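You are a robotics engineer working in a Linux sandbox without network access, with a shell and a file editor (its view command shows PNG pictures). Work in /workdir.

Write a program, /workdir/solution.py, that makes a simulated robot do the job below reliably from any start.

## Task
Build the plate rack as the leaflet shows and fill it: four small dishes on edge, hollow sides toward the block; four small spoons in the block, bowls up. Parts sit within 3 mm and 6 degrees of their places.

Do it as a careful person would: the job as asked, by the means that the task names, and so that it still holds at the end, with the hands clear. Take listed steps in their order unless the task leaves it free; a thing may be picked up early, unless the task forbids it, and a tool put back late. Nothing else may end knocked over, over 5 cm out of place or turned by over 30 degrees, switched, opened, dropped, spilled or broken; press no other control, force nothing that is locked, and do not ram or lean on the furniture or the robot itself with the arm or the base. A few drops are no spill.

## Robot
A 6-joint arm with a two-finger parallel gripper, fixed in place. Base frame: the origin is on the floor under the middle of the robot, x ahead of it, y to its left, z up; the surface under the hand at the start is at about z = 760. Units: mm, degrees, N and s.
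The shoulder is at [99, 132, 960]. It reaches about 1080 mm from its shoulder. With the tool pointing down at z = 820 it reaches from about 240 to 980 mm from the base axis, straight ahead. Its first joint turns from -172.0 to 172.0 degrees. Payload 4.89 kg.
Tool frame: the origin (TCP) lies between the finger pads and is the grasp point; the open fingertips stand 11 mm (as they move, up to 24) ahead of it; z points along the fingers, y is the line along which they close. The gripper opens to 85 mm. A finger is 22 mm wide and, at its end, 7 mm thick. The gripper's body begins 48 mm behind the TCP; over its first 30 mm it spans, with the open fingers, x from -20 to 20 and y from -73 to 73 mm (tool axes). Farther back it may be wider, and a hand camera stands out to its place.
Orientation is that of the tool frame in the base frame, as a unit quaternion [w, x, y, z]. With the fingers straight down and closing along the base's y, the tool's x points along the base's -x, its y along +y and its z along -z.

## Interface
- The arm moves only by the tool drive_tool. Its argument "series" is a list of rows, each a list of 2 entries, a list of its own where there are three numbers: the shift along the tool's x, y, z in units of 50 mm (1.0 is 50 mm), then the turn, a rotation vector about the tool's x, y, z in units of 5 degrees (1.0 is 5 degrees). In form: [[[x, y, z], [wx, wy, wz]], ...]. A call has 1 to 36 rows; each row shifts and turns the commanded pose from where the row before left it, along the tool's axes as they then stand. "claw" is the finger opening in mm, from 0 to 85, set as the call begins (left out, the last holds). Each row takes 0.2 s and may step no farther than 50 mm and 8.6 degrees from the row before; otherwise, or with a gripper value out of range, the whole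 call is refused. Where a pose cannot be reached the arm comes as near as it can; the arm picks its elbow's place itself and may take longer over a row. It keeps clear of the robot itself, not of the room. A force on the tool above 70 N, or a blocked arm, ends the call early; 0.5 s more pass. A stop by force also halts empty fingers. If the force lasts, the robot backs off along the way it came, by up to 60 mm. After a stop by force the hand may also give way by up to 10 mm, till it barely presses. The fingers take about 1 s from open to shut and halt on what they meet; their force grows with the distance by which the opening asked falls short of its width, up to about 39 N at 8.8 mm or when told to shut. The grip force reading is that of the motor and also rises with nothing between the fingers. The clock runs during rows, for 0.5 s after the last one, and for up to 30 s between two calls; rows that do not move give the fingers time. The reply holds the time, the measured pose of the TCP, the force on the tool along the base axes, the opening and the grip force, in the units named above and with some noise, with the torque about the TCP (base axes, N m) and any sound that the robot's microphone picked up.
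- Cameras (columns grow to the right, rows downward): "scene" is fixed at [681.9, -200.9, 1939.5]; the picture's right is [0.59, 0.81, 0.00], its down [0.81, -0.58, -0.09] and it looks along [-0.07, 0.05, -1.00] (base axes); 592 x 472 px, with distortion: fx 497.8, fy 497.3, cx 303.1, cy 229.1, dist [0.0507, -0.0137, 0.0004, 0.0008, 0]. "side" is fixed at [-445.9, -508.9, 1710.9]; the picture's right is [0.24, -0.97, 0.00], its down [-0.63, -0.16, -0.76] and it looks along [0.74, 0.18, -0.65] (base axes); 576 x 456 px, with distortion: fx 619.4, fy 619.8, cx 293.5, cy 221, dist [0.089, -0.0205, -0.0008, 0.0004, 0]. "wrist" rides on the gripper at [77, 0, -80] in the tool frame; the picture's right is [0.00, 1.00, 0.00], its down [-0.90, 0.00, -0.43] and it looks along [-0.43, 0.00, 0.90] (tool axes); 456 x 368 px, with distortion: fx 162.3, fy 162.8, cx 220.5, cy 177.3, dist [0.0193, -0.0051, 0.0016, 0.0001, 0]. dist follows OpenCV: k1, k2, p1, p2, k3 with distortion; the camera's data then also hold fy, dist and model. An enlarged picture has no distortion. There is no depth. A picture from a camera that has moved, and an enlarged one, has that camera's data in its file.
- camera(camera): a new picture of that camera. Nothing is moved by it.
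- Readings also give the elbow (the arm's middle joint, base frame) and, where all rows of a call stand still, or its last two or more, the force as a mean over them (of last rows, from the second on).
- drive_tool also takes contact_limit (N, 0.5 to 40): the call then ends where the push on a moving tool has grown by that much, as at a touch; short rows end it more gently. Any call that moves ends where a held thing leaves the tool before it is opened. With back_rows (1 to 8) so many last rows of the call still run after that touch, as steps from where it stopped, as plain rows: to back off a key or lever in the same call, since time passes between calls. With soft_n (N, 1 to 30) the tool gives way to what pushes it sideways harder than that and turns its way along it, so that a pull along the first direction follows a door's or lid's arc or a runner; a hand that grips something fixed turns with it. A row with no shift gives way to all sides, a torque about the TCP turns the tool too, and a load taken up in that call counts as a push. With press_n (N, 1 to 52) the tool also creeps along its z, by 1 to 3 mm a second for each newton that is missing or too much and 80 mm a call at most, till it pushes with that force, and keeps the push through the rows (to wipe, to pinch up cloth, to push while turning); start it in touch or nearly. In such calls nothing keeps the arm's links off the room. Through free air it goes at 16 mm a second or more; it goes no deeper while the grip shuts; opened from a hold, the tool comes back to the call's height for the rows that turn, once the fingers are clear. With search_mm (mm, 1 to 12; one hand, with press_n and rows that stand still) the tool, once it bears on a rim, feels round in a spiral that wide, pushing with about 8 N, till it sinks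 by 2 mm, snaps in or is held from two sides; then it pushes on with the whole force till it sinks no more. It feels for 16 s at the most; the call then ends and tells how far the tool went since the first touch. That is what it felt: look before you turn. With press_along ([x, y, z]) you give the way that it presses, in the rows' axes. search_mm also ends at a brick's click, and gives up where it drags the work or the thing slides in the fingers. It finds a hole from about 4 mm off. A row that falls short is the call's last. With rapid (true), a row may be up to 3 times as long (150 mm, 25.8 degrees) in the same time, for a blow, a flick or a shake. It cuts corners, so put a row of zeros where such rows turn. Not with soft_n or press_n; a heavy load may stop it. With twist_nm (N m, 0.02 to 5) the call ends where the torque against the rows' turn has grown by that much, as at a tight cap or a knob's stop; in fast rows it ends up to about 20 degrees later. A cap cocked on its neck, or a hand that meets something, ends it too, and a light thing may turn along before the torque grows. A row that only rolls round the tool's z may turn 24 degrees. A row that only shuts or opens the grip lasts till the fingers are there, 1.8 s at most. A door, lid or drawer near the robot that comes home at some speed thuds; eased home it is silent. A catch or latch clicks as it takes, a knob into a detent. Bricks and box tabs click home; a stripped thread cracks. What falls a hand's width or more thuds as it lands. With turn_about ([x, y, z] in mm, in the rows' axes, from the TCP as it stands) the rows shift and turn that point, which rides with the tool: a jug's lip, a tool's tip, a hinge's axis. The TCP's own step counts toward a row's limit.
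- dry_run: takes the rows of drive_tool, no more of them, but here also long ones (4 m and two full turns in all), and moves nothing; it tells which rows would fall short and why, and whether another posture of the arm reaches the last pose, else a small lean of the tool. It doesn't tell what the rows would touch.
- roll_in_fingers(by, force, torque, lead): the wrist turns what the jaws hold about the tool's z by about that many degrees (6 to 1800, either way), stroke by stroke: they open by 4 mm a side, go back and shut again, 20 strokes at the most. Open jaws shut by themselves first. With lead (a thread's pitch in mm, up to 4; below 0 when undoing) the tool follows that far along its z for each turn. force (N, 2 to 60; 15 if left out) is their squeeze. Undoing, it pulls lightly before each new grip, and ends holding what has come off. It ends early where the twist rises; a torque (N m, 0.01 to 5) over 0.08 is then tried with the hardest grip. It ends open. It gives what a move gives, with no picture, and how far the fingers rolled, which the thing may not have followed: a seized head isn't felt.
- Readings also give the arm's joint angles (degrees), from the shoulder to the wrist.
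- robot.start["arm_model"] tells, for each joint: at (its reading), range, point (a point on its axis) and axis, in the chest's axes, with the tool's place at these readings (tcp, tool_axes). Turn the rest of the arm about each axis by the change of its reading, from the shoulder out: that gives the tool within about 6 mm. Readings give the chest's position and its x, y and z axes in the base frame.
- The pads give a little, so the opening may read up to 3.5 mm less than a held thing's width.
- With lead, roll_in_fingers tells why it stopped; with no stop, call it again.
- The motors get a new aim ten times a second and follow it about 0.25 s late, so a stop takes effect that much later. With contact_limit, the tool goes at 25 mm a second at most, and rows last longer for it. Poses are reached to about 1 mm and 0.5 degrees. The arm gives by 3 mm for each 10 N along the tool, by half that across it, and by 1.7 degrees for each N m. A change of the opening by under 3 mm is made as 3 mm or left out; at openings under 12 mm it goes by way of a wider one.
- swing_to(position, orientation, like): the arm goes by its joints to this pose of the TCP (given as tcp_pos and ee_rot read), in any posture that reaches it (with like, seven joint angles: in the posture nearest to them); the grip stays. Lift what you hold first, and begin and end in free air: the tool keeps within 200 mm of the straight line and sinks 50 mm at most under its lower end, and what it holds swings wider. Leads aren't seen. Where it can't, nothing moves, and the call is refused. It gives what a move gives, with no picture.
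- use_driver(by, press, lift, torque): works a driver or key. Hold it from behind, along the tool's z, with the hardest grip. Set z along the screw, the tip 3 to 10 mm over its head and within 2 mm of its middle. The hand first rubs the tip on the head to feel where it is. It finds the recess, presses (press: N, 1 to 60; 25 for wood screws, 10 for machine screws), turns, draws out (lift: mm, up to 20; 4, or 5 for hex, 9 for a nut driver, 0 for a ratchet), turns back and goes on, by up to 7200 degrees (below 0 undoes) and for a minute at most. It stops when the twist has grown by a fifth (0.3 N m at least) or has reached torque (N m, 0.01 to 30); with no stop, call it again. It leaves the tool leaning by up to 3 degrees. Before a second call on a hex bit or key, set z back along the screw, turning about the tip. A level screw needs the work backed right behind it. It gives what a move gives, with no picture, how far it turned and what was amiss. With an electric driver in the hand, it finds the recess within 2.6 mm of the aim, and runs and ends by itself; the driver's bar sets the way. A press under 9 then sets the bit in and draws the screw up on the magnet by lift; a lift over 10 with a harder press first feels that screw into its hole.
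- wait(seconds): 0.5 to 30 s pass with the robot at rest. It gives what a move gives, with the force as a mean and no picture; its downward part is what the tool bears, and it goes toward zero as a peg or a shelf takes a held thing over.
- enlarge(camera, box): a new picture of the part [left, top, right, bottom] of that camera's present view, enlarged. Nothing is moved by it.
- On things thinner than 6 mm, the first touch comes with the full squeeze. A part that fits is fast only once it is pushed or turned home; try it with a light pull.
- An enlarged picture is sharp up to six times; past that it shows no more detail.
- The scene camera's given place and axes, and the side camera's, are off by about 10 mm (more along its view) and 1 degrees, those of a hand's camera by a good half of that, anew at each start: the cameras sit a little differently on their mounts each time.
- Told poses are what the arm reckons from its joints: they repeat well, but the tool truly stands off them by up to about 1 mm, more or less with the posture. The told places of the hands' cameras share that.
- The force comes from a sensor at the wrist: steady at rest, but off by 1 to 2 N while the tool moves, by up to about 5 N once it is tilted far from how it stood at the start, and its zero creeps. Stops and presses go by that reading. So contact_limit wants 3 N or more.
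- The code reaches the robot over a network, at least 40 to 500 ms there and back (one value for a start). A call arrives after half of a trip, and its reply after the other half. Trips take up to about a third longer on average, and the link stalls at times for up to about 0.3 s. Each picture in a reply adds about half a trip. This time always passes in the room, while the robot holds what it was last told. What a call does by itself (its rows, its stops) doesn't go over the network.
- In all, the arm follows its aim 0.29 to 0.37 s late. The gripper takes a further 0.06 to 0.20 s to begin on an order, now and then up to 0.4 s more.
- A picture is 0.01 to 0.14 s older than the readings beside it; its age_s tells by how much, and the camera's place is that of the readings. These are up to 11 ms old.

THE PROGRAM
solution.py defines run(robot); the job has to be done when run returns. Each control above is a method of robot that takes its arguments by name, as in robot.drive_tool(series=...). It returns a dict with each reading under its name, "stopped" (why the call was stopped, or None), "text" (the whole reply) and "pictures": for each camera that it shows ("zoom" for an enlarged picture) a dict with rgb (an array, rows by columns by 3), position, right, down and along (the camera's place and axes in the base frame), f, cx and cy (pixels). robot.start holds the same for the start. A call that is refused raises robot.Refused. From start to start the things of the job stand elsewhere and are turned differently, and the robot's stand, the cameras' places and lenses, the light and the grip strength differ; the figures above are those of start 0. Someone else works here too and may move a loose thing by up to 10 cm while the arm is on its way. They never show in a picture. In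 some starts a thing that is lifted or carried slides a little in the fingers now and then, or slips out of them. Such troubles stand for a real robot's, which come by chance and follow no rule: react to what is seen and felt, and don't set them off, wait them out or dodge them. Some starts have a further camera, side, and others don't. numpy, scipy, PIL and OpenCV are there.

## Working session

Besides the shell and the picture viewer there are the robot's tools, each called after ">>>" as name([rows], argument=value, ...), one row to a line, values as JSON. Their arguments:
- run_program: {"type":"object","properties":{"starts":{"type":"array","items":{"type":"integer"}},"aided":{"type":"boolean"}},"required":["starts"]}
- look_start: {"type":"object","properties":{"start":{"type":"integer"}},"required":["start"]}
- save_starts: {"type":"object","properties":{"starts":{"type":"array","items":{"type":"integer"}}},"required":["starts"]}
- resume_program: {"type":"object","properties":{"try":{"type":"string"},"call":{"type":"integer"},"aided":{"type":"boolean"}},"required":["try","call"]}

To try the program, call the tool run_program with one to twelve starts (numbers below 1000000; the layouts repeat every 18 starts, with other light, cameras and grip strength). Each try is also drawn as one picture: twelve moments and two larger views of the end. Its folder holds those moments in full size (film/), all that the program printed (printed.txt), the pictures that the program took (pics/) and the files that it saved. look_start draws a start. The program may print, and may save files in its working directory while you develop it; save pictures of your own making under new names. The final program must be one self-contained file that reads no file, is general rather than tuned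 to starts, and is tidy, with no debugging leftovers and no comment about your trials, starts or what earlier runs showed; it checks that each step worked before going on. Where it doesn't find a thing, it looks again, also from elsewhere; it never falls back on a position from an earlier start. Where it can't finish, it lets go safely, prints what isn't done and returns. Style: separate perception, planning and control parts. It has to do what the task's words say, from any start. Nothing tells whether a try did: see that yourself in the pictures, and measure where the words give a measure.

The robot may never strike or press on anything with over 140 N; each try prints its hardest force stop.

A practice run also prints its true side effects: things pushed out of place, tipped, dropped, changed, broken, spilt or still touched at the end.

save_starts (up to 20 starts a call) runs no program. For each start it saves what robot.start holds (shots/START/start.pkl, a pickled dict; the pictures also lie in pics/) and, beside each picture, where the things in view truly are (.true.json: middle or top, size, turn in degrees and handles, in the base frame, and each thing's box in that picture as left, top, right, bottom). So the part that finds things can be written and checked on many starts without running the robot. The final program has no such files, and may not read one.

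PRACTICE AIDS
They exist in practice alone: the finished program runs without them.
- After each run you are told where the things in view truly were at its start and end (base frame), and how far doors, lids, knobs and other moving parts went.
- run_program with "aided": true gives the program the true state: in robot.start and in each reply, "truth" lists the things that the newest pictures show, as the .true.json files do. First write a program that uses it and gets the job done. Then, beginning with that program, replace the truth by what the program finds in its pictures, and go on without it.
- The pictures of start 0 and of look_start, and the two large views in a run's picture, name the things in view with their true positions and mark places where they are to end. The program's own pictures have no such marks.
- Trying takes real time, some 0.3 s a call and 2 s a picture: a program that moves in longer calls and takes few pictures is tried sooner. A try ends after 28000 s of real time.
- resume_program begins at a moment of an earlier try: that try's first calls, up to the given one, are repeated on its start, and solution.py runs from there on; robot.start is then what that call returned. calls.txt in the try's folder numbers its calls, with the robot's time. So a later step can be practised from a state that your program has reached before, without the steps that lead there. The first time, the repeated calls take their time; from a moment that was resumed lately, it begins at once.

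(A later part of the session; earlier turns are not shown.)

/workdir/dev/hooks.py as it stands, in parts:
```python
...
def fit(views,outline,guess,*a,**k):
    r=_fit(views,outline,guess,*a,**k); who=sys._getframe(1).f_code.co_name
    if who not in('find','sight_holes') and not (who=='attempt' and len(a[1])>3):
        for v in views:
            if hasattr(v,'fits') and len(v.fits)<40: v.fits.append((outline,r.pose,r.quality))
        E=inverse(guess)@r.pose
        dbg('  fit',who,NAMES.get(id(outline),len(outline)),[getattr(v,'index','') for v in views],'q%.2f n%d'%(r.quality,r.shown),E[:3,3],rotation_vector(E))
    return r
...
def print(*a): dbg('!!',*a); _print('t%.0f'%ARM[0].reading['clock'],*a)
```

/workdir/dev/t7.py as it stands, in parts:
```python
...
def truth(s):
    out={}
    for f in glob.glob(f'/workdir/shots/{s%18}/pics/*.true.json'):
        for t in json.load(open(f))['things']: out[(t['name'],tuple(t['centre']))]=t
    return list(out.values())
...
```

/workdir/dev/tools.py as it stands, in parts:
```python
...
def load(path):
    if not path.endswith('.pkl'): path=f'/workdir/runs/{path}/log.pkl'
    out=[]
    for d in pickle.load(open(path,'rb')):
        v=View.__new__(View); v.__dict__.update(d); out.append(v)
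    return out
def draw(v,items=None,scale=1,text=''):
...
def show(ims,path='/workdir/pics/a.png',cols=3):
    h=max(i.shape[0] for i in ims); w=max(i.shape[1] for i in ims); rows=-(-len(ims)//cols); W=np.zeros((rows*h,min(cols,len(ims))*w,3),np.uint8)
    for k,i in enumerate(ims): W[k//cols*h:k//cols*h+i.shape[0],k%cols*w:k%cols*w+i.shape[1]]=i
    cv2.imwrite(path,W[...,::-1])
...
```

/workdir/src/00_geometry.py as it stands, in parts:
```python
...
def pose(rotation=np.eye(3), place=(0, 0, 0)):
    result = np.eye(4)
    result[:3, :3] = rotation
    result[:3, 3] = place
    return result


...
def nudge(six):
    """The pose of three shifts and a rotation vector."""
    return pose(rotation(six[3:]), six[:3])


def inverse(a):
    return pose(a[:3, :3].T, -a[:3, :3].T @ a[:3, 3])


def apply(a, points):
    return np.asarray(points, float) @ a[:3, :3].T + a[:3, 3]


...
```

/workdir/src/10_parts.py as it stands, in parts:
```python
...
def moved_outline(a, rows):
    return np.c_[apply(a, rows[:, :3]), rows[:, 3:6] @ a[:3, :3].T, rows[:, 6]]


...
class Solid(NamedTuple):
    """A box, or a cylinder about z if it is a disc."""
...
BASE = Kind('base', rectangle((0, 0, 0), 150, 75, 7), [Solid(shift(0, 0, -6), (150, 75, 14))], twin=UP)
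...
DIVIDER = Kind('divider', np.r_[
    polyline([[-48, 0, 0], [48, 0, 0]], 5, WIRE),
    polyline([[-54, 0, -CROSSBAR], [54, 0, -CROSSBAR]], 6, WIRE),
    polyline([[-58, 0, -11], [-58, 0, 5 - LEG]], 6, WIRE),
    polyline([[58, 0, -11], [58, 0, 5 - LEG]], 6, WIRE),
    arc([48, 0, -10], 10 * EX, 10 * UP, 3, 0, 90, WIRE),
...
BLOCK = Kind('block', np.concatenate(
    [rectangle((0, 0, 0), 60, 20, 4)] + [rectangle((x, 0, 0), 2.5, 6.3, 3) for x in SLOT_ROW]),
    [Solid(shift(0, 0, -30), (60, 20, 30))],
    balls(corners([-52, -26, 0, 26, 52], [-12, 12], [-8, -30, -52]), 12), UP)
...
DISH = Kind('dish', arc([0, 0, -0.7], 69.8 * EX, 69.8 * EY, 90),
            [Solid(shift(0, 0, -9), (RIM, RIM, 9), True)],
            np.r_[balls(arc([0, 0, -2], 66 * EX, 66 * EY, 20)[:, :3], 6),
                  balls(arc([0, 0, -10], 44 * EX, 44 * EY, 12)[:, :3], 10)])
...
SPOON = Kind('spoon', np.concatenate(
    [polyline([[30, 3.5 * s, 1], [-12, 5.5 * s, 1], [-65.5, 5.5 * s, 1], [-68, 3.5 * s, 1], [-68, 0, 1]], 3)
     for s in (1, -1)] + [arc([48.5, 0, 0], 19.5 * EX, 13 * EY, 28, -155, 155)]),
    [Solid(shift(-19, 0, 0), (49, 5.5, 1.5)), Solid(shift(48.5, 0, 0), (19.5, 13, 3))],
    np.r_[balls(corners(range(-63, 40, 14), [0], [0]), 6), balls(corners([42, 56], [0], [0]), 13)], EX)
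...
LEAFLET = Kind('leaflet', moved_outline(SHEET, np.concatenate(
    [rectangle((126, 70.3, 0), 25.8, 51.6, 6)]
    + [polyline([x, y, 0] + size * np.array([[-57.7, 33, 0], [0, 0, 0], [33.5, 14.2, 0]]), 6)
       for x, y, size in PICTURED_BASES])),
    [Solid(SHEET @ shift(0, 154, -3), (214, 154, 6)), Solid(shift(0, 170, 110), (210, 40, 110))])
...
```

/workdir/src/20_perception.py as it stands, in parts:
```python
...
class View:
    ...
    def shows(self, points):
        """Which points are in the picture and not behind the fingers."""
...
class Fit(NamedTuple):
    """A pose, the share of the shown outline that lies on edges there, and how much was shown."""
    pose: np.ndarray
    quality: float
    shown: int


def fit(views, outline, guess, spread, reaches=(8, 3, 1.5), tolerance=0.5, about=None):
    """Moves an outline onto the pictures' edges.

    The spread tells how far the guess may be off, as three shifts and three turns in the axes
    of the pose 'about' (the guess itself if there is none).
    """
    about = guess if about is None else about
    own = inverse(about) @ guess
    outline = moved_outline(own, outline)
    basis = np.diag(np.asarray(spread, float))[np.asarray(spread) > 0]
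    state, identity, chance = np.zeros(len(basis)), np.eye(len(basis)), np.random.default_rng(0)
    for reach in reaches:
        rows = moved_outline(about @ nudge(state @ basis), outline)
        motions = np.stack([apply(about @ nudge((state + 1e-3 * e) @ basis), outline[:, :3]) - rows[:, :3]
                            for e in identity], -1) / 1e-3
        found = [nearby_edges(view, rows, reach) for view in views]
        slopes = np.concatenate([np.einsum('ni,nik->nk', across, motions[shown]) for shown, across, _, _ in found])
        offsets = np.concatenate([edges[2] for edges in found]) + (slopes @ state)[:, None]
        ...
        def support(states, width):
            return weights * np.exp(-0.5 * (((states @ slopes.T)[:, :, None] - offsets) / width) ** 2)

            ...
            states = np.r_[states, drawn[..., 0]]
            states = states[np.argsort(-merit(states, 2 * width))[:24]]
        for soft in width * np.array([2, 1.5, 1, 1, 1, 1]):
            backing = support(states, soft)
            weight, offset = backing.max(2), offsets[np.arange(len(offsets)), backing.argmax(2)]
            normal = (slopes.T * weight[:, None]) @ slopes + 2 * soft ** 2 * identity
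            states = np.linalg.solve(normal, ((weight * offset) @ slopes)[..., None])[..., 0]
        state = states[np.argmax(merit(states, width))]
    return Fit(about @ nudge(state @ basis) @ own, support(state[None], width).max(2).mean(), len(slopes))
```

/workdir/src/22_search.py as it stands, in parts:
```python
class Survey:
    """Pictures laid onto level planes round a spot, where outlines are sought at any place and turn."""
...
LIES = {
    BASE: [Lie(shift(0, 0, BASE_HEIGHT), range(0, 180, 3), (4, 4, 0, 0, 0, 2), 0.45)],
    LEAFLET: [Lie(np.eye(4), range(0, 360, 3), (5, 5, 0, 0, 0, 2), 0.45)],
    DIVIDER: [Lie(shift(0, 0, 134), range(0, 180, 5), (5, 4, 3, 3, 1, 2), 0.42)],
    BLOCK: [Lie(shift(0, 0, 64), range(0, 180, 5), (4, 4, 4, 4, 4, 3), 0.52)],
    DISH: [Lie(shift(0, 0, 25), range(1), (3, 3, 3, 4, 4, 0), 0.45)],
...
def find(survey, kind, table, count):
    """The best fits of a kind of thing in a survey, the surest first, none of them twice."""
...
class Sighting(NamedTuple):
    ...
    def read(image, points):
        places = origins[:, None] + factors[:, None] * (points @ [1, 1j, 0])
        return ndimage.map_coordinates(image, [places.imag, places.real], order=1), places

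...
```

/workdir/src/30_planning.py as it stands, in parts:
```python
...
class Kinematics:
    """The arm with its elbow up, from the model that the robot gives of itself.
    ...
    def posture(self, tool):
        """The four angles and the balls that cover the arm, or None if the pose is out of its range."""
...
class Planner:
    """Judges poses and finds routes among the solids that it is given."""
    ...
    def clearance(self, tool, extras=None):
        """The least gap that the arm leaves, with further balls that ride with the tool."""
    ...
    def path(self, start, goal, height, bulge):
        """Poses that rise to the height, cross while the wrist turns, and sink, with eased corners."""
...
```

```bash
cd /workdir; for r in 022_start3 022_start9; do grep -n "no route\|dry run\|!!" runs/$r/debug.txt | head -12; done; cat > dev/t16.py <<'E'
exec(open('dev/tools.py').read().split("if __name__")[0])
start=pickle.load(open('shots/3/start.pkl','rb'))
K=Kinematics(start)
S=pickle.load(open('runs/022_start3/stuck.pkl','rb'))
sol,a,g,ex=S[0]; sol=[Solid(*x) for x in sol]
P=Planner(K,sol)
print(a,g,K.posture(a)[0],K.posture(g)[0])
top=max(a[2,3],g[2,3])
for shape in [(-np.inf,0),(top,0),(top+40,0),(top+80,0),(top+130,0)]:
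    ps=P.path(a,g,*shape); print(shape,np.array([P.clearance(t,ex) for t in ps]).round())
E
python3 dev/t16.py
```

```text
36:t267 !! Divider: it does not go in.
201:t885 no route deliver [ 559.03 -219.25 1070.99] -94 15
202:t885 !! Dish: no way was found to carry it.
204:t892 no route overlook [ 593.25  -74.16 1184.43] -65 85
205:t892 no route overlook [ 510.6   -64.37 1200.14] -65 87
206:t892 no route overlook [ 423.89  -54.09 1215.82] -65 92
207:t892 no route overlook [ 548.05 -238.94 1184.43] -65 85
208:t892 no route overlook [ 471.54 -206.16 1200.14] -65 88
209:t892 no route overlook [ 391.28 -171.78 1215.82] -65 93
210:t892 no route overlook [ 458.09 -384.2  1184.43] -65 85
211:t892 no route overlook [ 393.97 -331.12 1200.14] -65 88
212:t892 no route overlook [ 326.71 -275.44 1215.82] -65 93
149:t603 !! Dish: a dish has moved.
186:t840 no route deliver [ 720.03 -270.56 1069.94] 37 15
187:t840 !! Dish: no way was found to carry it.
189:t845 no route overlook [ 736.65 -145.88 1195.88] -inf 84
190:t845 no route overlook [ 652.86 -129.51 1210.75] -inf 86
191:t845 no route overlook [ 565.45 -112.42 1225.37] -inf 89
192:t845 no route overlook [ 475.08  -94.76 1238.5 ] -inf 93
193:t845 no route overlook [ 684.96 -307.84 1195.88] -inf 84
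194:t845 no route overlook [ 607.   -273.04 1210.75] -inf 87
195:t845 no route overlook [ 525.68 -236.74 1225.37] -inf 90
196:t845 no route overlook [ 441.59 -199.2  1238.5 ] -inf 94
197:t845 no route overlook [ 598.16 -454.03 1195.88] -inf 84
[[ -0.74  -0.44   0.5  934.37]
 [ -0.67   0.5   -0.55  22.9 ]
 [ -0.01  -0.74  -0.67 926.21]
 [  0.     0.     0.     1.  ]] [[  -0.71    0.71    0.    559.03]
 [   0.71    0.71    0.   -219.25]
 [   0.      0.     -1.   1070.99]
 [   0.      0.      0.      1.  ]] [  1.68  36.   -34.35 -51.61] [-37.94   0.     0.     7.11]
(-inf, 0) [-89. -73. -52. -30.  -9.  13.  35.  51.  57.  62.  62.  45.  29.  14.  -1. -10. -15. -14. -14.  -7. -14.  -2.  11.  15.]
(np.float64(1070.9869708621056), 0) [-94. -94. -94. -73. -59. -50. -41. -27.  -7.  15.  36.  52.  57.  62.  68.  69.  53.  37.  22.  11.   4.   2.  -1.  -2.  -6.  -1.  11.  15.]
(np.float64(1110.9869708621056), 0) [-94. -94. -94. -74. -54. -31. -21. -14.  -7.   2.  21.  41.  52.  57.  62.  68.  71.  72.  66.  56.  47.  43.  40.  37.  35.  33.  33.  27.  17.  15.]
(np.float64(1150.9869708621056), 0) [-94. -94. -94. -74. -53. -20.   7.  14.  15.  19.  28.  42.  47.  52.  57.  62.  68.  71.  72.  73.  75.  76.  77.  78.  76.  74.  73.  72.  63.  37.  17.  15.]
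(np.float64(1200.9869708621056), 0) [-94. -94. -94. -74. -55. -22.  15.  27.  28.  30.  33.  36.  40.  45.  49.  54.  60.  65.  70.  72.  73.  74.  75.  76.  78.  79.  80.  81.  82.  83.  84.  71.  37.  17.  15.]
```

```bash
cd /workdir; sed -n 14,52p runs/022_start3/debug.txt | cut -c1-170; echo; grep -B6 -A12 "a dish has moved" runs/022_start9/debug.txt | cut -c1-200; echo;  grep -B12 -A8 "not where" runs/022_start12/debug.txt | cut -c1-220
```

```text
t192   fit attempt divider [28] q0.69 n43 [ 0.76 -0.17 -0.14] [-0.15 -0.37 -0.23]
t192   load q0.69 [0.8  0.22 0.08] [-0.15  0.43  0.08]
t198   fit fit_base 208 [29] q0.77 n196 [ 0.22 -0.2   0.  ] [ 0.    0.   -0.03]
t198   fit fit_base 42 [29] q0.95 n42 [0.02 0.   0.  ] [0. 0. 0.]
t198   fit attempt divider [30] q0.72 n44 [-0.   -0.09 -0.05] [ 0.01 -0.17 -0.11]
t198   load q0.72 [0.02 0.1  0.02] [0.01 0.2  0.04]
t202   creep True [ 0.49 -0.59  0.09] F [0.5, -0.5, 0.4]
t212   stop {'contact_limit': 4} [ 634.9 -144.4  912.4] F [0.1, -1.1, 0.6] w 5.5 force 
t214   stop {'contact_limit': 8} [ 635.6 -144.5  911.5] F [0.8, -0.9, 1.0] w 5.5 force 
t215   creep False [ 0.49 -0.19 15.19] F [0.4, -0.6, 0.5]
t225   stop {'contact_limit': 4} [ 636.4 -145.1  912. ] F [0.3, 0.0, 0.8] w 5.5 force 
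t226   stop {'contact_limit': 8} [ 635.9 -145.2  911.8] F [0.9, 0.1, 2.0] w 5.5 force 
t228   creep False [ 0.03 -0.23 15.79] F [-0.4, -1.4, 1.8]
t238   stop {'contact_limit': 4} [ 634.1 -143.6  911.5] F [0.7, -0.3, 1.6] w 5.5 force 
t239   stop {'contact_limit': 8} [ 634.3 -143.4  911.5] F [1.1, -0.1, 1.2] w 5.5 force 
t241   creep False [ 0.35 -0.26 15.19] F [0.7, 0.0, 0.8]
t251   stop {'contact_limit': 4} [ 634.5 -146.   911.8] F [0.3, -0.1, 1.0] w 5.5 force 
t252   stop {'contact_limit': 8} [ 634.4 -145.5  911.7] F [0.2, -0.2, 1.2] w 5.5 force 
t254   creep False [ 0.35 -0.24 15.39] F [-0.2, -0.1, 1.1]
t264   stop {'contact_limit': 4} [ 636.5 -143.5  911. ] F [0.7, -0.4, 1.1] w 5.5 force 
t265   stop {'contact_limit': 8} [ 636.1 -143.2  910.5] F [0.4, -1.2, 0.5] w 5.5 force 
t267   creep False [ 0.13 -0.05 14.39] F [0.0, -1.0, 0.7]
t267 !! Divider: it does not go in.
t267 == recover  w 5.5
t284   find base 0.8s 0.78(545,-233,780) 0.48(461,-317,780)
t294   fit fit_base 208 [34] q0.64 n208 [-0.02 -0.21  0.  ] [ 0.    0.   -0.02]
t294   fit fit_base 42 [34] q0.96 n42 [-0.03  0.    0.  ] [0. 0. 0.]
t294   fit fit_base 208 [35] q0.68 n208 [ 0.02 -0.12  0.  ] [ 0.    0.   -0.01]
t294   fit fit_base 42 [35] q0.97 n42 [-0.03  0.    0.  ] [ 0.  0. -0.]
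t294 == deliver divider w 5.5
t298   fit attempt divider [36] q0.67 n43 [0.13 0.01 0.03] [ 1.26 -0.72 -0.35]
t298   load q0.67 [ 0.21 -0.14 -0.02] [1.26 0.8  0.06]
t304   fit fit_base 208 [37] q0.77 n199 [ 0.03 -0.27  0.  ] [0.   0.   0.01]
t304   fit fit_base 42 [37] q0.96 n42 [0. 0. 0.] [ 0.  0. -0.]
t304   fit attempt divider [38] q0.70 n43 [-0.17 -0.05  0.06] [-0.14 -0.51 -0.15]
t304   load q0.70 [-0.12  0.04 -0.06] [-0.14  0.53 -0.02]
t308   creep True [-0.34 -0.14  0.03] F [-0.1, -0.6, -0.2]
t313   stop {'contact_limit': 4} [ 635.4 -143.7  912. ] F [-0.1, -0.6, 0.8] w 5.5 force 
t316   creep True [-0.04 -0.24  1.33] F [-0.3, -1.2, 2.6]

t586   creep True [ 0.62 -0.62  3.08] F [-0.4, 0.4, -0.5]
t586 == release dish w 2.0
t588 grip 12.5 [ 760.1 -233.3  933. ] F [-0.04, -0.16, -0.29] w 12.8  
t590 == pick dish w 12.8
t597   fit inspect dish [84, 85] q0.79 n180 [0.18 0.15 1.08] [0.03 1.73 0.  ]
t603   fit confirm dish [86] q0.07 n75 [-0.63 -0.68 -0.13] [-0.06  0.18 -0.  ]
t603 !! Dish: a dish has moved.
t603 == recover  w 15.9
t607 grip 25.9 [860.9 -98.3 822.8] F [-2.47, 1.68, -1.52] w 26.1  
t624   find base 0.6s 0.48(684,-305,779)
t632   fit fit_base 208 [90] q0.44 n208 [-0.76 -0.46  0.  ] [ 0.    0.   -0.16]
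t632   fit fit_base 42 [90] q0.49 n42 [ 0.02 -0.    0.  ] [ 0.  0. -0.]
t632   fit fit_base 208 [91] q0.33 n208 [ 1.2  -0.31  0.  ] [ 0.    0.   -0.13]
t632   fit fit_base 42 [91] q0.50 n42 [-0.02  0.    0.  ] [ 0.  0. -0.]
t674   find dish 1.8s 0.70(911,54,785) 0.64(961,-106,784)
t674   find spoon 2.7s 0.73(342,-578,779) 0.73(365,-556,779) 0.72(387,-534,779) 0.70(319,-601,778)
t701   find dish 2.6s 0.69(911,54,785) 0.64(961,-106,784)
t701   find spoon 3.8s 0.73(364,-557,779) 0.73(342,-579,779) 0.72(387,-534,779) 0.70(319,-602,778)
t728   find dish 3.0s 0.67(911,54,784) 0.66(961,-105,784)

t183   fit fit_base 208 [29] q0.70 n204 [ 0.14 -0.44  0.  ] [ 0.    0.   -0.02]
t183   fit fit_base 42 [29] q0.92 n42 [-0.11  0.    0.  ] [0. 0. 0.]
t183   fit attempt divider [30] q0.61 n45 [ 0.26 -0.03 -0.02] [-0.11 -0.06 -0.05]
t183   load q0.61 [0.27 0.04 0.01] [-0.11  0.07  0.03]
t187   creep True [-0.11  0.06 -0.32] F [-0.1, -0.7, -0.2]
t190   stop {'contact_limit': 4} [ 534.9 -176.   898.6] F [0.9, -0.9, 0.9] w 5.4 force 
t192   creep True [-0.11 -0.44  1.78] F [0.8, -1.0, 1.0]
t192 == release divider w 5.4
t195 grip 14 [ 534.9 -176.   898.6] F [0.83, -0.79, 0.92] w 13.9  
t197   fit sees divider [31] q0.71 n67 [ 0.13 -0.47 -0.13] [-0.14 -0.5  -0.19]
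t197 == pick divider w 13.9
t205   fit inspect divider [32, 33] q0.34 n123 [-2.01 -3.29 -0.06] [ 1.1   0.03 -0.43]
t205 !! Divider: a divider is not where it was seen.
t205 == recover  w 20.1
t209 grip 30.1 [ 437.  -280.5  977.5] F [-0.1, 0.13, -0.27] w 29.9  
t222   find base 0.6s 0.73(451,-271,780)
t231   fit fit_base 208 [37] q0.60 n208 [-1.86  0.14  0.  ] [0.   0.   0.01]
t231   fit fit_base 42 [37] q0.72 n42 [0.19 0.   0.  ] [ 0.  0. -0.]
t231   fit fit_base 208 [38] q0.65 n208 [0.03 0.27 0.  ] [ 0.    0.   -0.05]
t231   fit fit_base 42 [38] q0.88 n42 [-0.22 -0.    0.  ] [ 0.  0. -0.]
t279   find divider 2.6s 0.55(533,-176,891) 0.54(299,-479,891) 0.53(230,-547,891) 0.53(253,-525,893) 0.52(321,-456,892) 0.50(366,-254,891) 0.47(353,-269,890)
```

```bash
cd /workdir; for r in 3 9 12 6; do echo start $r; awk '/== deliver/{p=1; printf "\n%s %s: ", $1,$4} /== release|!!/{p=0} p&&/stop/{printf "S%s ", $(NF-7)" "} p&&/creep/{printf "%s ", $3}' runs/022_start$r/debug.txt; echo; done; grep -h "stop" runs/022_start{9,12,6}/debug.txt | cut -c1-100 | head -60; python3 dev/tools.py 022_start3 1.4 29 30 38
```

```text
start 3

t188 divider: True S912.4]  S911.5]  False S]  S911.8]  False S911.5]  S911.5]  False S911.8]  S911.7]  False S]  S910.5]  False 
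t294 divider: True S]  True 
t356 divider: True S911.4]  True 
t419 divider: True True 
t478 divider: True S]  True 
t538 divider: True S898.1]  True 
t601 block: True S846.5]  S835.5]  True 
t663 dish: True True True True True S941.9]  True 
t738 dish: True True True True True S940.8]  True 
t808 dish: True True True True True S]  True 
t885 dish: 
start 9

t228 divider: True S912.1]  True 
t278 divider: True S912.9]  S]  False S911.9]  S911.8]  False S]  True 
t348 divider: True S912.6]  True 
t398 divider: True S898.6]  True 
t446 divider: True S897.8]  True 
t498 block: True S846.6]  S835.6]  True 
t552 dish: True True True True True S]  True 
t763 dish: True True True True True S934.5]  True 
t840 dish: 
start 12

t173 divider: True S898.6]  True 
t311 divider: True S912.3]  S910.9]  False S910.7]  True 
t374 divider: True S913.4]  True 
t433 divider: True S913.6]  S913.2]  False S899.1]  True 
t497 divider: True S912.6]  True 
t557 block: True S847.5]  S836.3]  True 
t609 dish: True True True True True S934.6]  True 
t675 dish: True True True True True S934.6]  True 
t744 dish: True True True True True S934.8]  True 
t826 dish: 
start 6

t174 divider: True S898.1]  True 
t226 divider: True S898.2]  True 
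t280 divider: True S910.2]  True 
t342 divider: True S899.3]  True 
t395 divider: True S]  True 
t452 block: True S836.5]  True 
t602 dish: True True True S965.9]  True True S933.4]  True 
t674 dish: True True True True True S935.3]  True 
t745 dish: True True True True True S]  True 
t820 dish: 
t247   stop {'contact_limit': 4} [ 775.1 -215.8  912.1] F [-1.8, 0.1, 0.1] w 5.5 force 
t297   stop {'contact_limit': 4} [ 753.4 -237.1  912.9] F [-1.4, 0.2, 1.1] w 5.5 force 
t298   stop {'contact_limit': 8} [ 753.5 -237.   912. ] F [-1.8, -0.3, -0.2] w 5.5 force 
t307   stop {'contact_limit': 4} [ 754.2 -237.9  911.9] F [-1.4, -0.3, 1.4] w 5.5 force 
t308   stop {'contact_limit': 8} [ 754.5 -237.5  911.8] F [-0.9, 0.3, 1.0] w 5.5 force 
t316   stop {'contact_limit': 4} [ 752.  -235.3  898. ] F [-1.0, -0.5, 1.7] w 5.5 force 
t368   stop {'contact_limit': 4} [ 731.8 -257.4  912.6] F [-2.0, 0.0, 0.5] w 5.5 force 
t418   stop {'contact_limit': 4} [ 710.8 -278.9  898.6] F [-1.2, -0.5, 1.5] w 5.5 force 
t467   stop {'contact_limit': 4} [ 689.4 -299.9  897.8] F [-1.6, 0.0, 1.6] w 5.5 force 
t514   stop {'contact_limit': 4} [ 621.8 -368.3  846.6] F [-0.1, 0.1, -2.0] w 40.0 force 
t516   stop {'contact_limit': 8} [ 621.6 -368.2  835.6] F [-0.3, 0.7, -0.4] w 40.0 force 
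t584   stop {'contact_limit': 4} [ 760.1 -233.2  933. ] F [-0.6, 0.2, -0.1] w 2.0 force 
t798   stop {'contact_limit': 4} [ 736.4 -254.1  934.5] F [0.0, -0.1, 0.2] w 2.0 force 
t190   stop {'contact_limit': 4} [ 534.9 -176.   898.6] F [0.9, -0.9, 0.9] w 5.4 force 
t331   stop {'contact_limit': 4} [ 514.9 -197.6  912.3] F [0.4, -1.0, 0.3] w 5.4 force 
t333   stop {'contact_limit': 8} [ 515.3 -197.7  910.9] F [0.8, -1.0, -1.2] w 5.4 force 
t342   stop {'contact_limit': 4} [ 515.8 -198.3  910.7] F [0.8, -0.1, -0.5] w 5.4 force 
t395   stop {'contact_limit': 4} [ 496.4 -221.6  913.4] F [1.1, -0.6, 0.5] w 5.4 force 
t454   stop {'contact_limit': 4} [ 477.2 -244.4  913.6] F [0.1, -1.0, 0.1] w 5.4 force 
t456   stop {'contact_limit': 8} [ 477.6 -244.8  913.2] F [0.7, -0.7, -0.3] w 5.4 force 
t466   stop {'contact_limit': 4} [ 478.3 -244.7  899.1] F [0.0, -0.3, 1.5] w 5.4 force 
t518   stop {'contact_limit': 4} [ 456.4 -266.1  912.6] F [0.4, -0.7, -0.3] w 5.4 force 
t574   stop {'contact_limit': 4} [ 392.7 -339.6  847.5] F [-0.4, -0.4, -1.4] w 40.1 force 
t576   stop {'contact_limit': 8} [ 392.7 -339.7  836.3] F [-0.6, 0.0, 0.9] w 40.1 force 
t642   stop {'contact_limit': 4} [ 520.2 -193.1  934.6] F [-0.9, -0.1, 1.1] w 2.0 force 
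t709   stop {'contact_limit': 4} [ 500.2 -215.6  934.6] F [-0.1, -0.1, 1.4] w 2.0 force 
t778   stop {'contact_limit': 4} [ 481.  -238.5  934.8] F [-0.7, 0.2, 0.9] w 2.0 force 
t195   stop {'contact_limit': 4} [ 599.1 -179.3  898.1] F [-0.5, 0.3, 0.7] w 5.6 force 
t249   stop {'contact_limit': 4} [ 578.2 -200.2  898.2] F [-0.4, -0.1, 0.8] w 5.6 force 
t302   stop {'contact_limit': 4} [ 557.6 -221.6  910.2] F [-0.6, 0.2, -1.5] w 5.6 force 
t361   stop {'contact_limit': 4} [ 535.7 -243.   899.3] F [-0.6, 0.3, 1.1] w 5.6 force 
t418   stop {'contact_limit': 4} [ 514.3 -263.3  898. ] F [-0.3, 0.2, 1.1] w 5.6 force 
t468   stop {'contact_limit': 4} [ 445.7 -332.8  836.5] F [-0.4, -0.1, -1.0] w 39.9 force 
t624   stop {'contact_limit': 4} [ 579.9 -199.6  965.9] F [-0.3, -0.1, 0.1] w 2.1 force 
t639   stop {'contact_limit': 4} [ 582.4 -198.   933.4] F [-0.1, -0.7, 1.3] w 2.1 force 
t711   stop {'contact_limit': 4} [ 560.5 -218.4  935.3] F [-0.7, -0.1, 1.3] w 2.1 force 
t781   stop {'contact_limit': 4} [ 539.2 -239.4  934. ] F [-0.4, -0.2, 1.2] w 2.1 force 
```

View /workdir/pics/a.png

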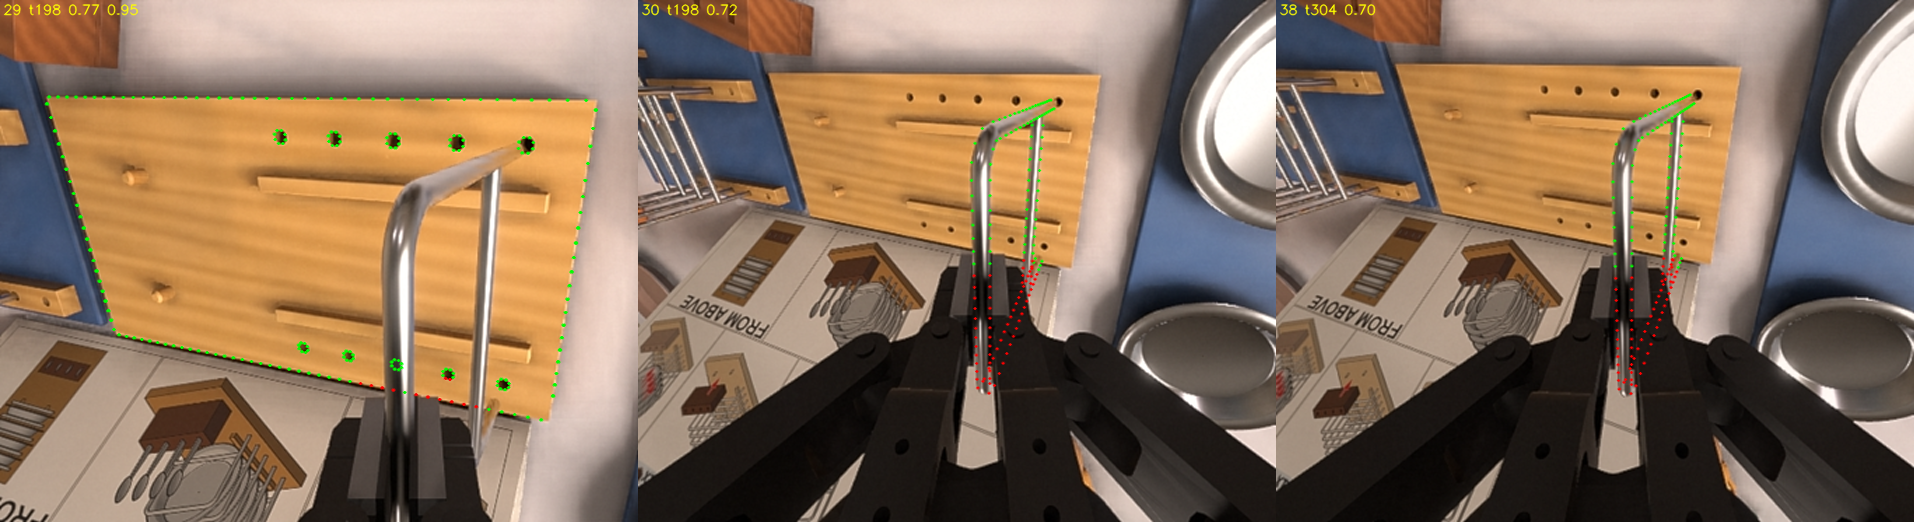

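```bash
cd /workdir; grep -h "find divider\|inspect divider" runs/022_start*/debug.txt | cut -c1-200; python3 dev/tools.py 022_start12 1.3 32 33 
```

```text
t96   find divider 2.2s 0.55(231,-547,892) 0.54(277,-502,892) 0.53(300,-479,891) 0.51(354,-266,894) 0.51(396,-216,894) 0.51(321,-456,892) 0.50(413,-197,891) 0.48(256,-518,897)
t157   fit inspect divider [25, 26] q0.56 n158 [0.66 0.97 1.73] [-0.08  0.11 -0.09]
t205   fit inspect divider [32, 33] q0.34 n123 [-2.01 -3.29 -0.06] [ 1.1   0.03 -0.43]
t279   find divider 2.6s 0.55(533,-176,891) 0.54(299,-479,891) 0.53(230,-547,891) 0.53(253,-525,893) 0.52(321,-456,892) 0.50(366,-254,891) 0.47(353,-269,890)
t296   fit inspect divider [53, 54] q0.52 n158 [0.05 1.33 0.21] [-0.23 -0.12 -0.1 ]
t359   fit inspect divider [60, 61] q0.56 n158 [-0.36  0.9   2.66] [-0.31 -0.15 -0.15]
t412   fit inspect divider [67, 68] q0.52 n158 [-0.55  0.64  2.02] [ 0.12  0.5  -0.05]
t480   fit inspect divider [74, 75] q0.53 n158 [-0.03  0.91  3.06] [-0.36 -0.27  0.31]
t106   find divider 2.3s 0.60(301,-477,893) 0.58(325,-453,891) 0.57(347,-430,891) 0.57(388,-382,892) 0.55(368,-408,892)
t170   fit inspect divider [25, 26] q0.59 n158 [-5.45 -0.01  1.  ] [ 0.76  0.68 -0.71]
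t331   fit inspect divider [40, 41] q0.60 n158 [-1.57  0.28  1.57] [ 0.2   0.06 -0.52]
t399   fit inspect divider [47, 48] q0.60 n158 [-1.03  1.68  1.16] [-0.72  0.13 -0.21]
t461   fit inspect divider [54, 55] q0.60 n158 [-0.01  2.67  2.56] [-1.66  0.72  0.27]
t521   fit inspect divider [61, 62] q0.59 n158 [0.39 1.05 0.64] [-0.02  0.75 -0.2 ]
t96   find divider 2.5s 0.57(333,-443,893) 0.57(356,-421,894) 0.53(265,-512,893) 0.51(310,-467,894) 0.51(287,-484,893) 0.42(515,-208,896)
t158   fit inspect divider [25, 26] q0.53 n158 [-0.29  0.49 -0.26] [ 0.18  0.77 -0.06]
t210   fit inspect divider [32, 33] q0.57 n158 [-0.55  0.68  0.61] [-0.3  -0.08  0.  ]
t264   fit inspect divider [39, 40] q0.54 n158 [0.07 0.09 0.01] [ 0.34 -0.22 -0.05]
t320   fit inspect divider [46, 47] q0.52 n158 [-4.78  4.08  0.71] [-2.55  0.75  0.64]
t377   fit inspect divider [53, 54] q0.52 n158 [0.23 1.39 0.85] [-0.62 -0.33  0.09]
t87   find divider 2.4s 0.58(463,-525,895) 0.57(487,-501,892) 0.56(508,-480,893) 0.55(440,-547,895) 0.54(531,-448,893) 0.47(441,-458,892) 0.44(365,-921,894)
t123   find divider 2.7s 0.55(509,-480,894) 0.53(486,-502,893) 0.53(463,-525,893) 0.53(440,-547,894) 0.49(532,-457,892) 0.44(365,-921,894)
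t155   find divider 3.5s 0.55(509,-480,894) 0.53(486,-502,893) 0.53(463,-525,893) 0.53(440,-547,894) 0.49(532,-457,892) 0.44(365,-921,894)
t214   fit inspect divider [39, 40] q0.56 n158 [-0.49  0.01  1.08] [ 0.12  0.52 -0.31]
t263   fit inspect divider [46, 47] q0.55 n158 [-0.03 -0.18 -0.16] [ 0.3   0.66 -0.57]
t329   fit inspect divider [53, 54] q0.56 n158 [-0.59  0.23  0.92] [ 0.01  0.27 -0.5 ]
t384   fit inspect divider [60, 61] q0.55 n158 [0.07 0.27 0.32] [ 0.1   0.47 -0.24]
t432   fit inspect divider [67, 68] q0.55 n158 [ 0.07  0.8  -1.3 ] [-1.06 -0.09 -0.62]
```

View /workdir/pics/a.png

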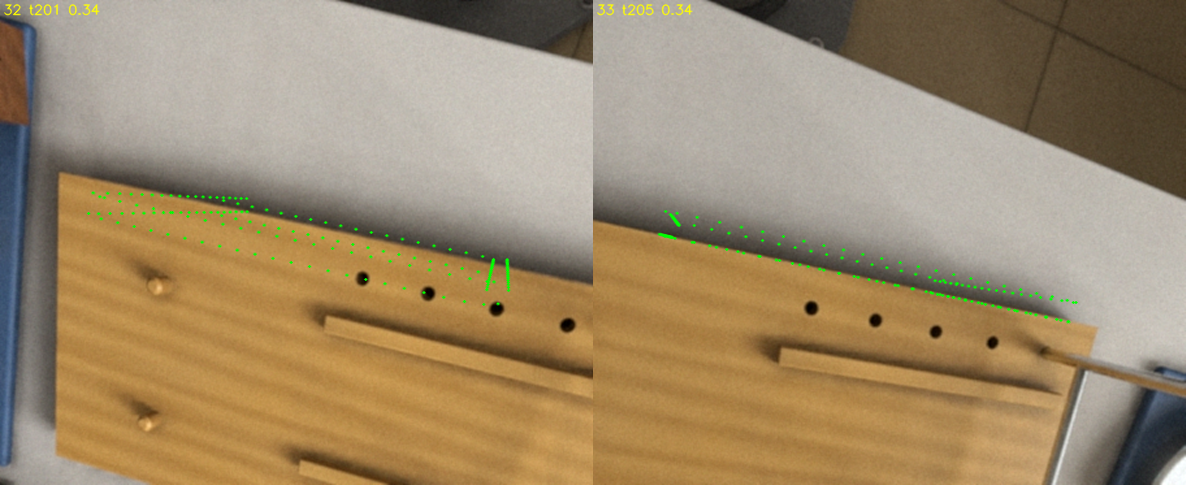

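```bash
cd /workdir; cat dev/t14.py; sed -n 1,12p dev/t7.py | cut -c1-220; python3 - <<'E'
p='src/20_perception.py'; s=open(p).read()
s=s.replace('''    """A pose, the share of the shown outline that lies on edges there, and how much was shown."""''','''    """A pose, how well the shown outline lies on edges there (0 to 1), and how much of it was shown."""''')
s=s.replace('''    own = inverse(about) @ guess
    outline = moved_outline(own, outline)
''','''    own, lengthwise = inverse(about) @ guess, np.abs(outline[:, 3]) > 0.7
    outline = moved_outline(own, outline)
''')
s=s.replace('''    return Fit(about @ nudge(state @ basis) @ own, support(state[None], width).max(2).mean(), len(slopes))
''','''    backing = support(state[None], width).max(2)[0]
    lengthwise = np.concatenate([lengthwise[edges[0]] for edges in found])
    shares = [backing[group].mean() for group in (lengthwise, ~lengthwise) if group.sum() >= 4]
    return Fit(about @ nudge(state @ basis) @ own, len(shares) / np.sum(1 / np.maximum(shares, 1e-6)), len(slopes))
''')
open(p,'w').write(s)
E
cat > dev/t17.py <<'E'
exec(open('dev/t7.py').read().split('\nX')[0])
for k in LIES: LIES[k]=[l._replace(least=.2) for l in LIES[k]]
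for run in sys.argv[1:]:
    L=load(run); s=int(run.split('start')[1]); T=truth(s)
    i0=next(i for i,v in enumerate(L) if v.caller=='overlook' and i>3); views=[]
    for v in L[i0:]:
        if v.caller!='overlook': break
        views.append(v)
    b=[t for t in T if 'base' in t['name']][0]['middle']
    S=Survey(views,np.array(b,float),720)
    print(run,len(views))
    for kind,n,nm in ((BASE,1,'base'),(LEAFLET,1,'leaflet'),(DIVIDER,7,'divider'),(BLOCK,3,'block'),(DISH,6,'dish'),(SPOON,6,'spoon')):
        P=np.array([t['middle'] for t in T if nm in t['name'] and not(nm=='spoon' and 'block' in t['name'])] or [[0,0,0]])
        R=find(S,kind,760,n); d=[np.linalg.norm(P[:,:2]-apply(r.pose,kind.middle)[:2],axis=1).min() for r in R]; lim=60 if nm=='leaflet' else 12
        print('  %-8s'%nm,'true',' '.join('%.2f'%r.quality for r,e in zip(R,d) if e<lim),'| false',' '.join(['%.2f'%r.quality for r,e in zip(R,d) if e>=lim][:3]))
E
python3 dev/t17.py 022_start12 022_start3 022_start6 022_start9
```

```text
exec(open('dev/t7.py').read().split('\nX')[0])
def sweep_views(run): return [v for v in load(run) if v.caller=='overlook'][1:15]
if __name__=='__main__':
  for s in (12,9,3):
    L=sweep_views(f'021_start{s}'); T=truth(s); S=Survey(L,[t for t in T if t['name']=='plate rack base'][0]['centre'],720)
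    for kind,name,n in [(DIVIDER,'wire divider',5),(BLOCK,'spoon block',1),(DISH,'small steel dish',4),(SPOON,'small steel spoon',4)]:
        F=find(S,kind,760,n+2)
        print(s,kind.name,' | '.join('%.2f d%d'%(f.quality,min(np.linalg.norm(f.pose[:2,3]-t['centre'][:2]) for t in T if t['name']==name)) for f in F[:n+2]))
exec(open('dev/tools.py').read().split("if __name__")[0])
def truth(s):
    out={}
    for f in glob.glob(f'/workdir/shots/{s%18}/pics/*.true.json'):
        for t in json.load(open(f))['things']: out[(t['name'],tuple(t['centre']))]=t
    return list(out.values())
if __name__=='__main__':
  ims=[]
  for s,i in ((13,3),(13,4),(3,4),(2,4)):
    L=load(f'018_start{s}'); T=truth(s)
    o=min((np.array(t['centre']) for t in T if t['name']=='wire divider'),key=lambda c:c@U)-213*U; o[2]=760
    F=frame(o+69*U+89*V,UP,U)@SHEETTraceback (most recent call last):
  File "/workdir/dev/t17.py", line 9, in <module>
    b=[t for t in T if 'base' in t['name']][0]['middle']
      ~~~~~~~~~~~~~~~~~~~~~~~~~~~~~~~~~~~~~~~~^^^^^^^^^^
KeyError: 'middle'
```

```bash
cd /workdir; sed -i "s/\['middle'\]/['centre']/g; s/exec(open('dev\/t7.py').read().split('\\\\nX')\[0\])/exec(open('dev\/t7.py').read().split('if __name__==')[0])/" dev/t17.py; head -2 dev/t17.py; python3 dev/t17.py 022_start12 022_start3 022_start6 022_start9
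```

```text
exec(open('dev/t7.py').read().split('if __name__==')[0])
for k in LIES: LIES[k]=[l._replace(least=.2) for l in LIES[k]]
022_start12 14
  base     true 0.75 | false 0.28 0.24
  leaflet  true  | false 0.84
  divider  true 0.53 0.50 0.50 0.46 0.43 | false 0.57 0.50 0.48
  block    true 0.74 | false 0.29 0.27 0.24
  dish     true 0.73 0.70 0.69 0.68 | false 0.30 0.27 0.22
  spoon    true 0.70 0.69 0.68 0.67 | false 0.39 0.34 0.28
022_start3 14
  base     true 0.76 | false 0.34 0.31
  leaflet  true 0.79 | false 0.22
  divider  true 0.53 0.53 0.52 0.50 0.50 | false 0.38 0.36 0.35
  block    true 0.75 | false 0.34 0.33 0.33
  dish     true 0.74 0.71 0.71 0.70 | false 0.35 0.35 0.25
  spoon    true 0.75 0.74 0.72 0.71 | false 0.46 0.42 0.35
022_start6 14
  base     true 0.79 | false 0.39 0.25 0.25
  leaflet  true 0.86 | false 0.37 0.32 0.26
  divider  true 0.52 0.49 0.47 0.46 0.45 | false 0.38 0.34 0.29
  block    true 0.83 | false 0.35 0.34 0.27
  dish     true 0.80 0.78 0.72 0.71 | false 0.32 0.32 0.25
  spoon    true 0.76 0.75 0.74 0.72 | false 0.34 0.23
022_start9 28
  base     true 0.83 | false 0.34 0.30 0.29
  leaflet  true  | false 0.88 0.26 0.24
  divider  true 0.49 0.48 0.48 0.46 0.42 | false 0.43 0.32 0.30
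  block    true 0.81 | false 0.31 0.28 0.25
  dish     true 0.83 0.82 0.81 0.68 | false 0.32 0.25 0.25
  spoon    true 0.78 0.77 0.76 0.76 | false 0.34 0.31 0.29
```

```bash
cd /workdir; cat > dev/t18.py <<'E'
exec(open('dev/t7.py').read().split('if __name__==')[0])
L=load('022_start12'); T=truth(12)
i0=next(i for i,v in enumerate(L) if v.caller=='overlook' and i>3); views=L[i0:i0+14]
b=[t for t in T if 'base' in t['name']][0]['centre']
S=Survey(views,np.array(b,float),720); R=find(S,DIVIDER,760,7); ims=[]
for k,r in enumerate(R[:5]):
    vs=[v for v in views if v.shows(apply(r.pose,DIVIDER.outline[:,:3])).mean()>.3]
    print('%.2f'%r.quality,r.pose[:3,3],r.pose[:3,2],[('%.2f'%fit([v],DIVIDER.outline,r.pose,(.01,0,0,0,0,0),(3,),1.2).quality,int(apply(inverse(r.pose),v.eye[:3,3])[1])) for v in vs])
    if k<2: ims+=[draw(v,[(DIVIDER.outline,r.pose)],1) for v in vs[:4]]
show(ims,cols=4)
E
python3 dev/t18.py
```

```text
0.57 [ 378.85 -237.85  894.49] [0.01 0.   1.  ] [('0.31', 43), ('0.82', -3), ('0.80', -2), ('0.36', 42)]
0.53 [ 231.56 -547.32  892.5 ] [-0.03 -0.04  1.  ] [('0.52', -206), ('0.59', -64), ('0.64', 59), ('0.53', 38), ('0.46', -109)]
0.50 [ 354.92 -266.28  894.18] [ 0.01 -0.    1.  ] [('0.33', 43), ('0.76', -3), ('0.81', -2), ('0.27', 42)]
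0.50 [ 300.86 -479.6   891.75] [-0.02 -0.04  1.  ] [('0.34', -251), ('0.41', -106), ('0.62', 35), ('0.63', 160), ('0.41', 137), ('0.61', -10), ('0.61', -164)]
0.50 [ 277.7  -502.51  892.42] [-0.02 -0.05  1.  ] [('0.31', -288), ('0.37', -142), ('0.63', -1), ('0.71', 122), ('0.59', 102), ('0.40', -44), ('0.42', -198)]
```

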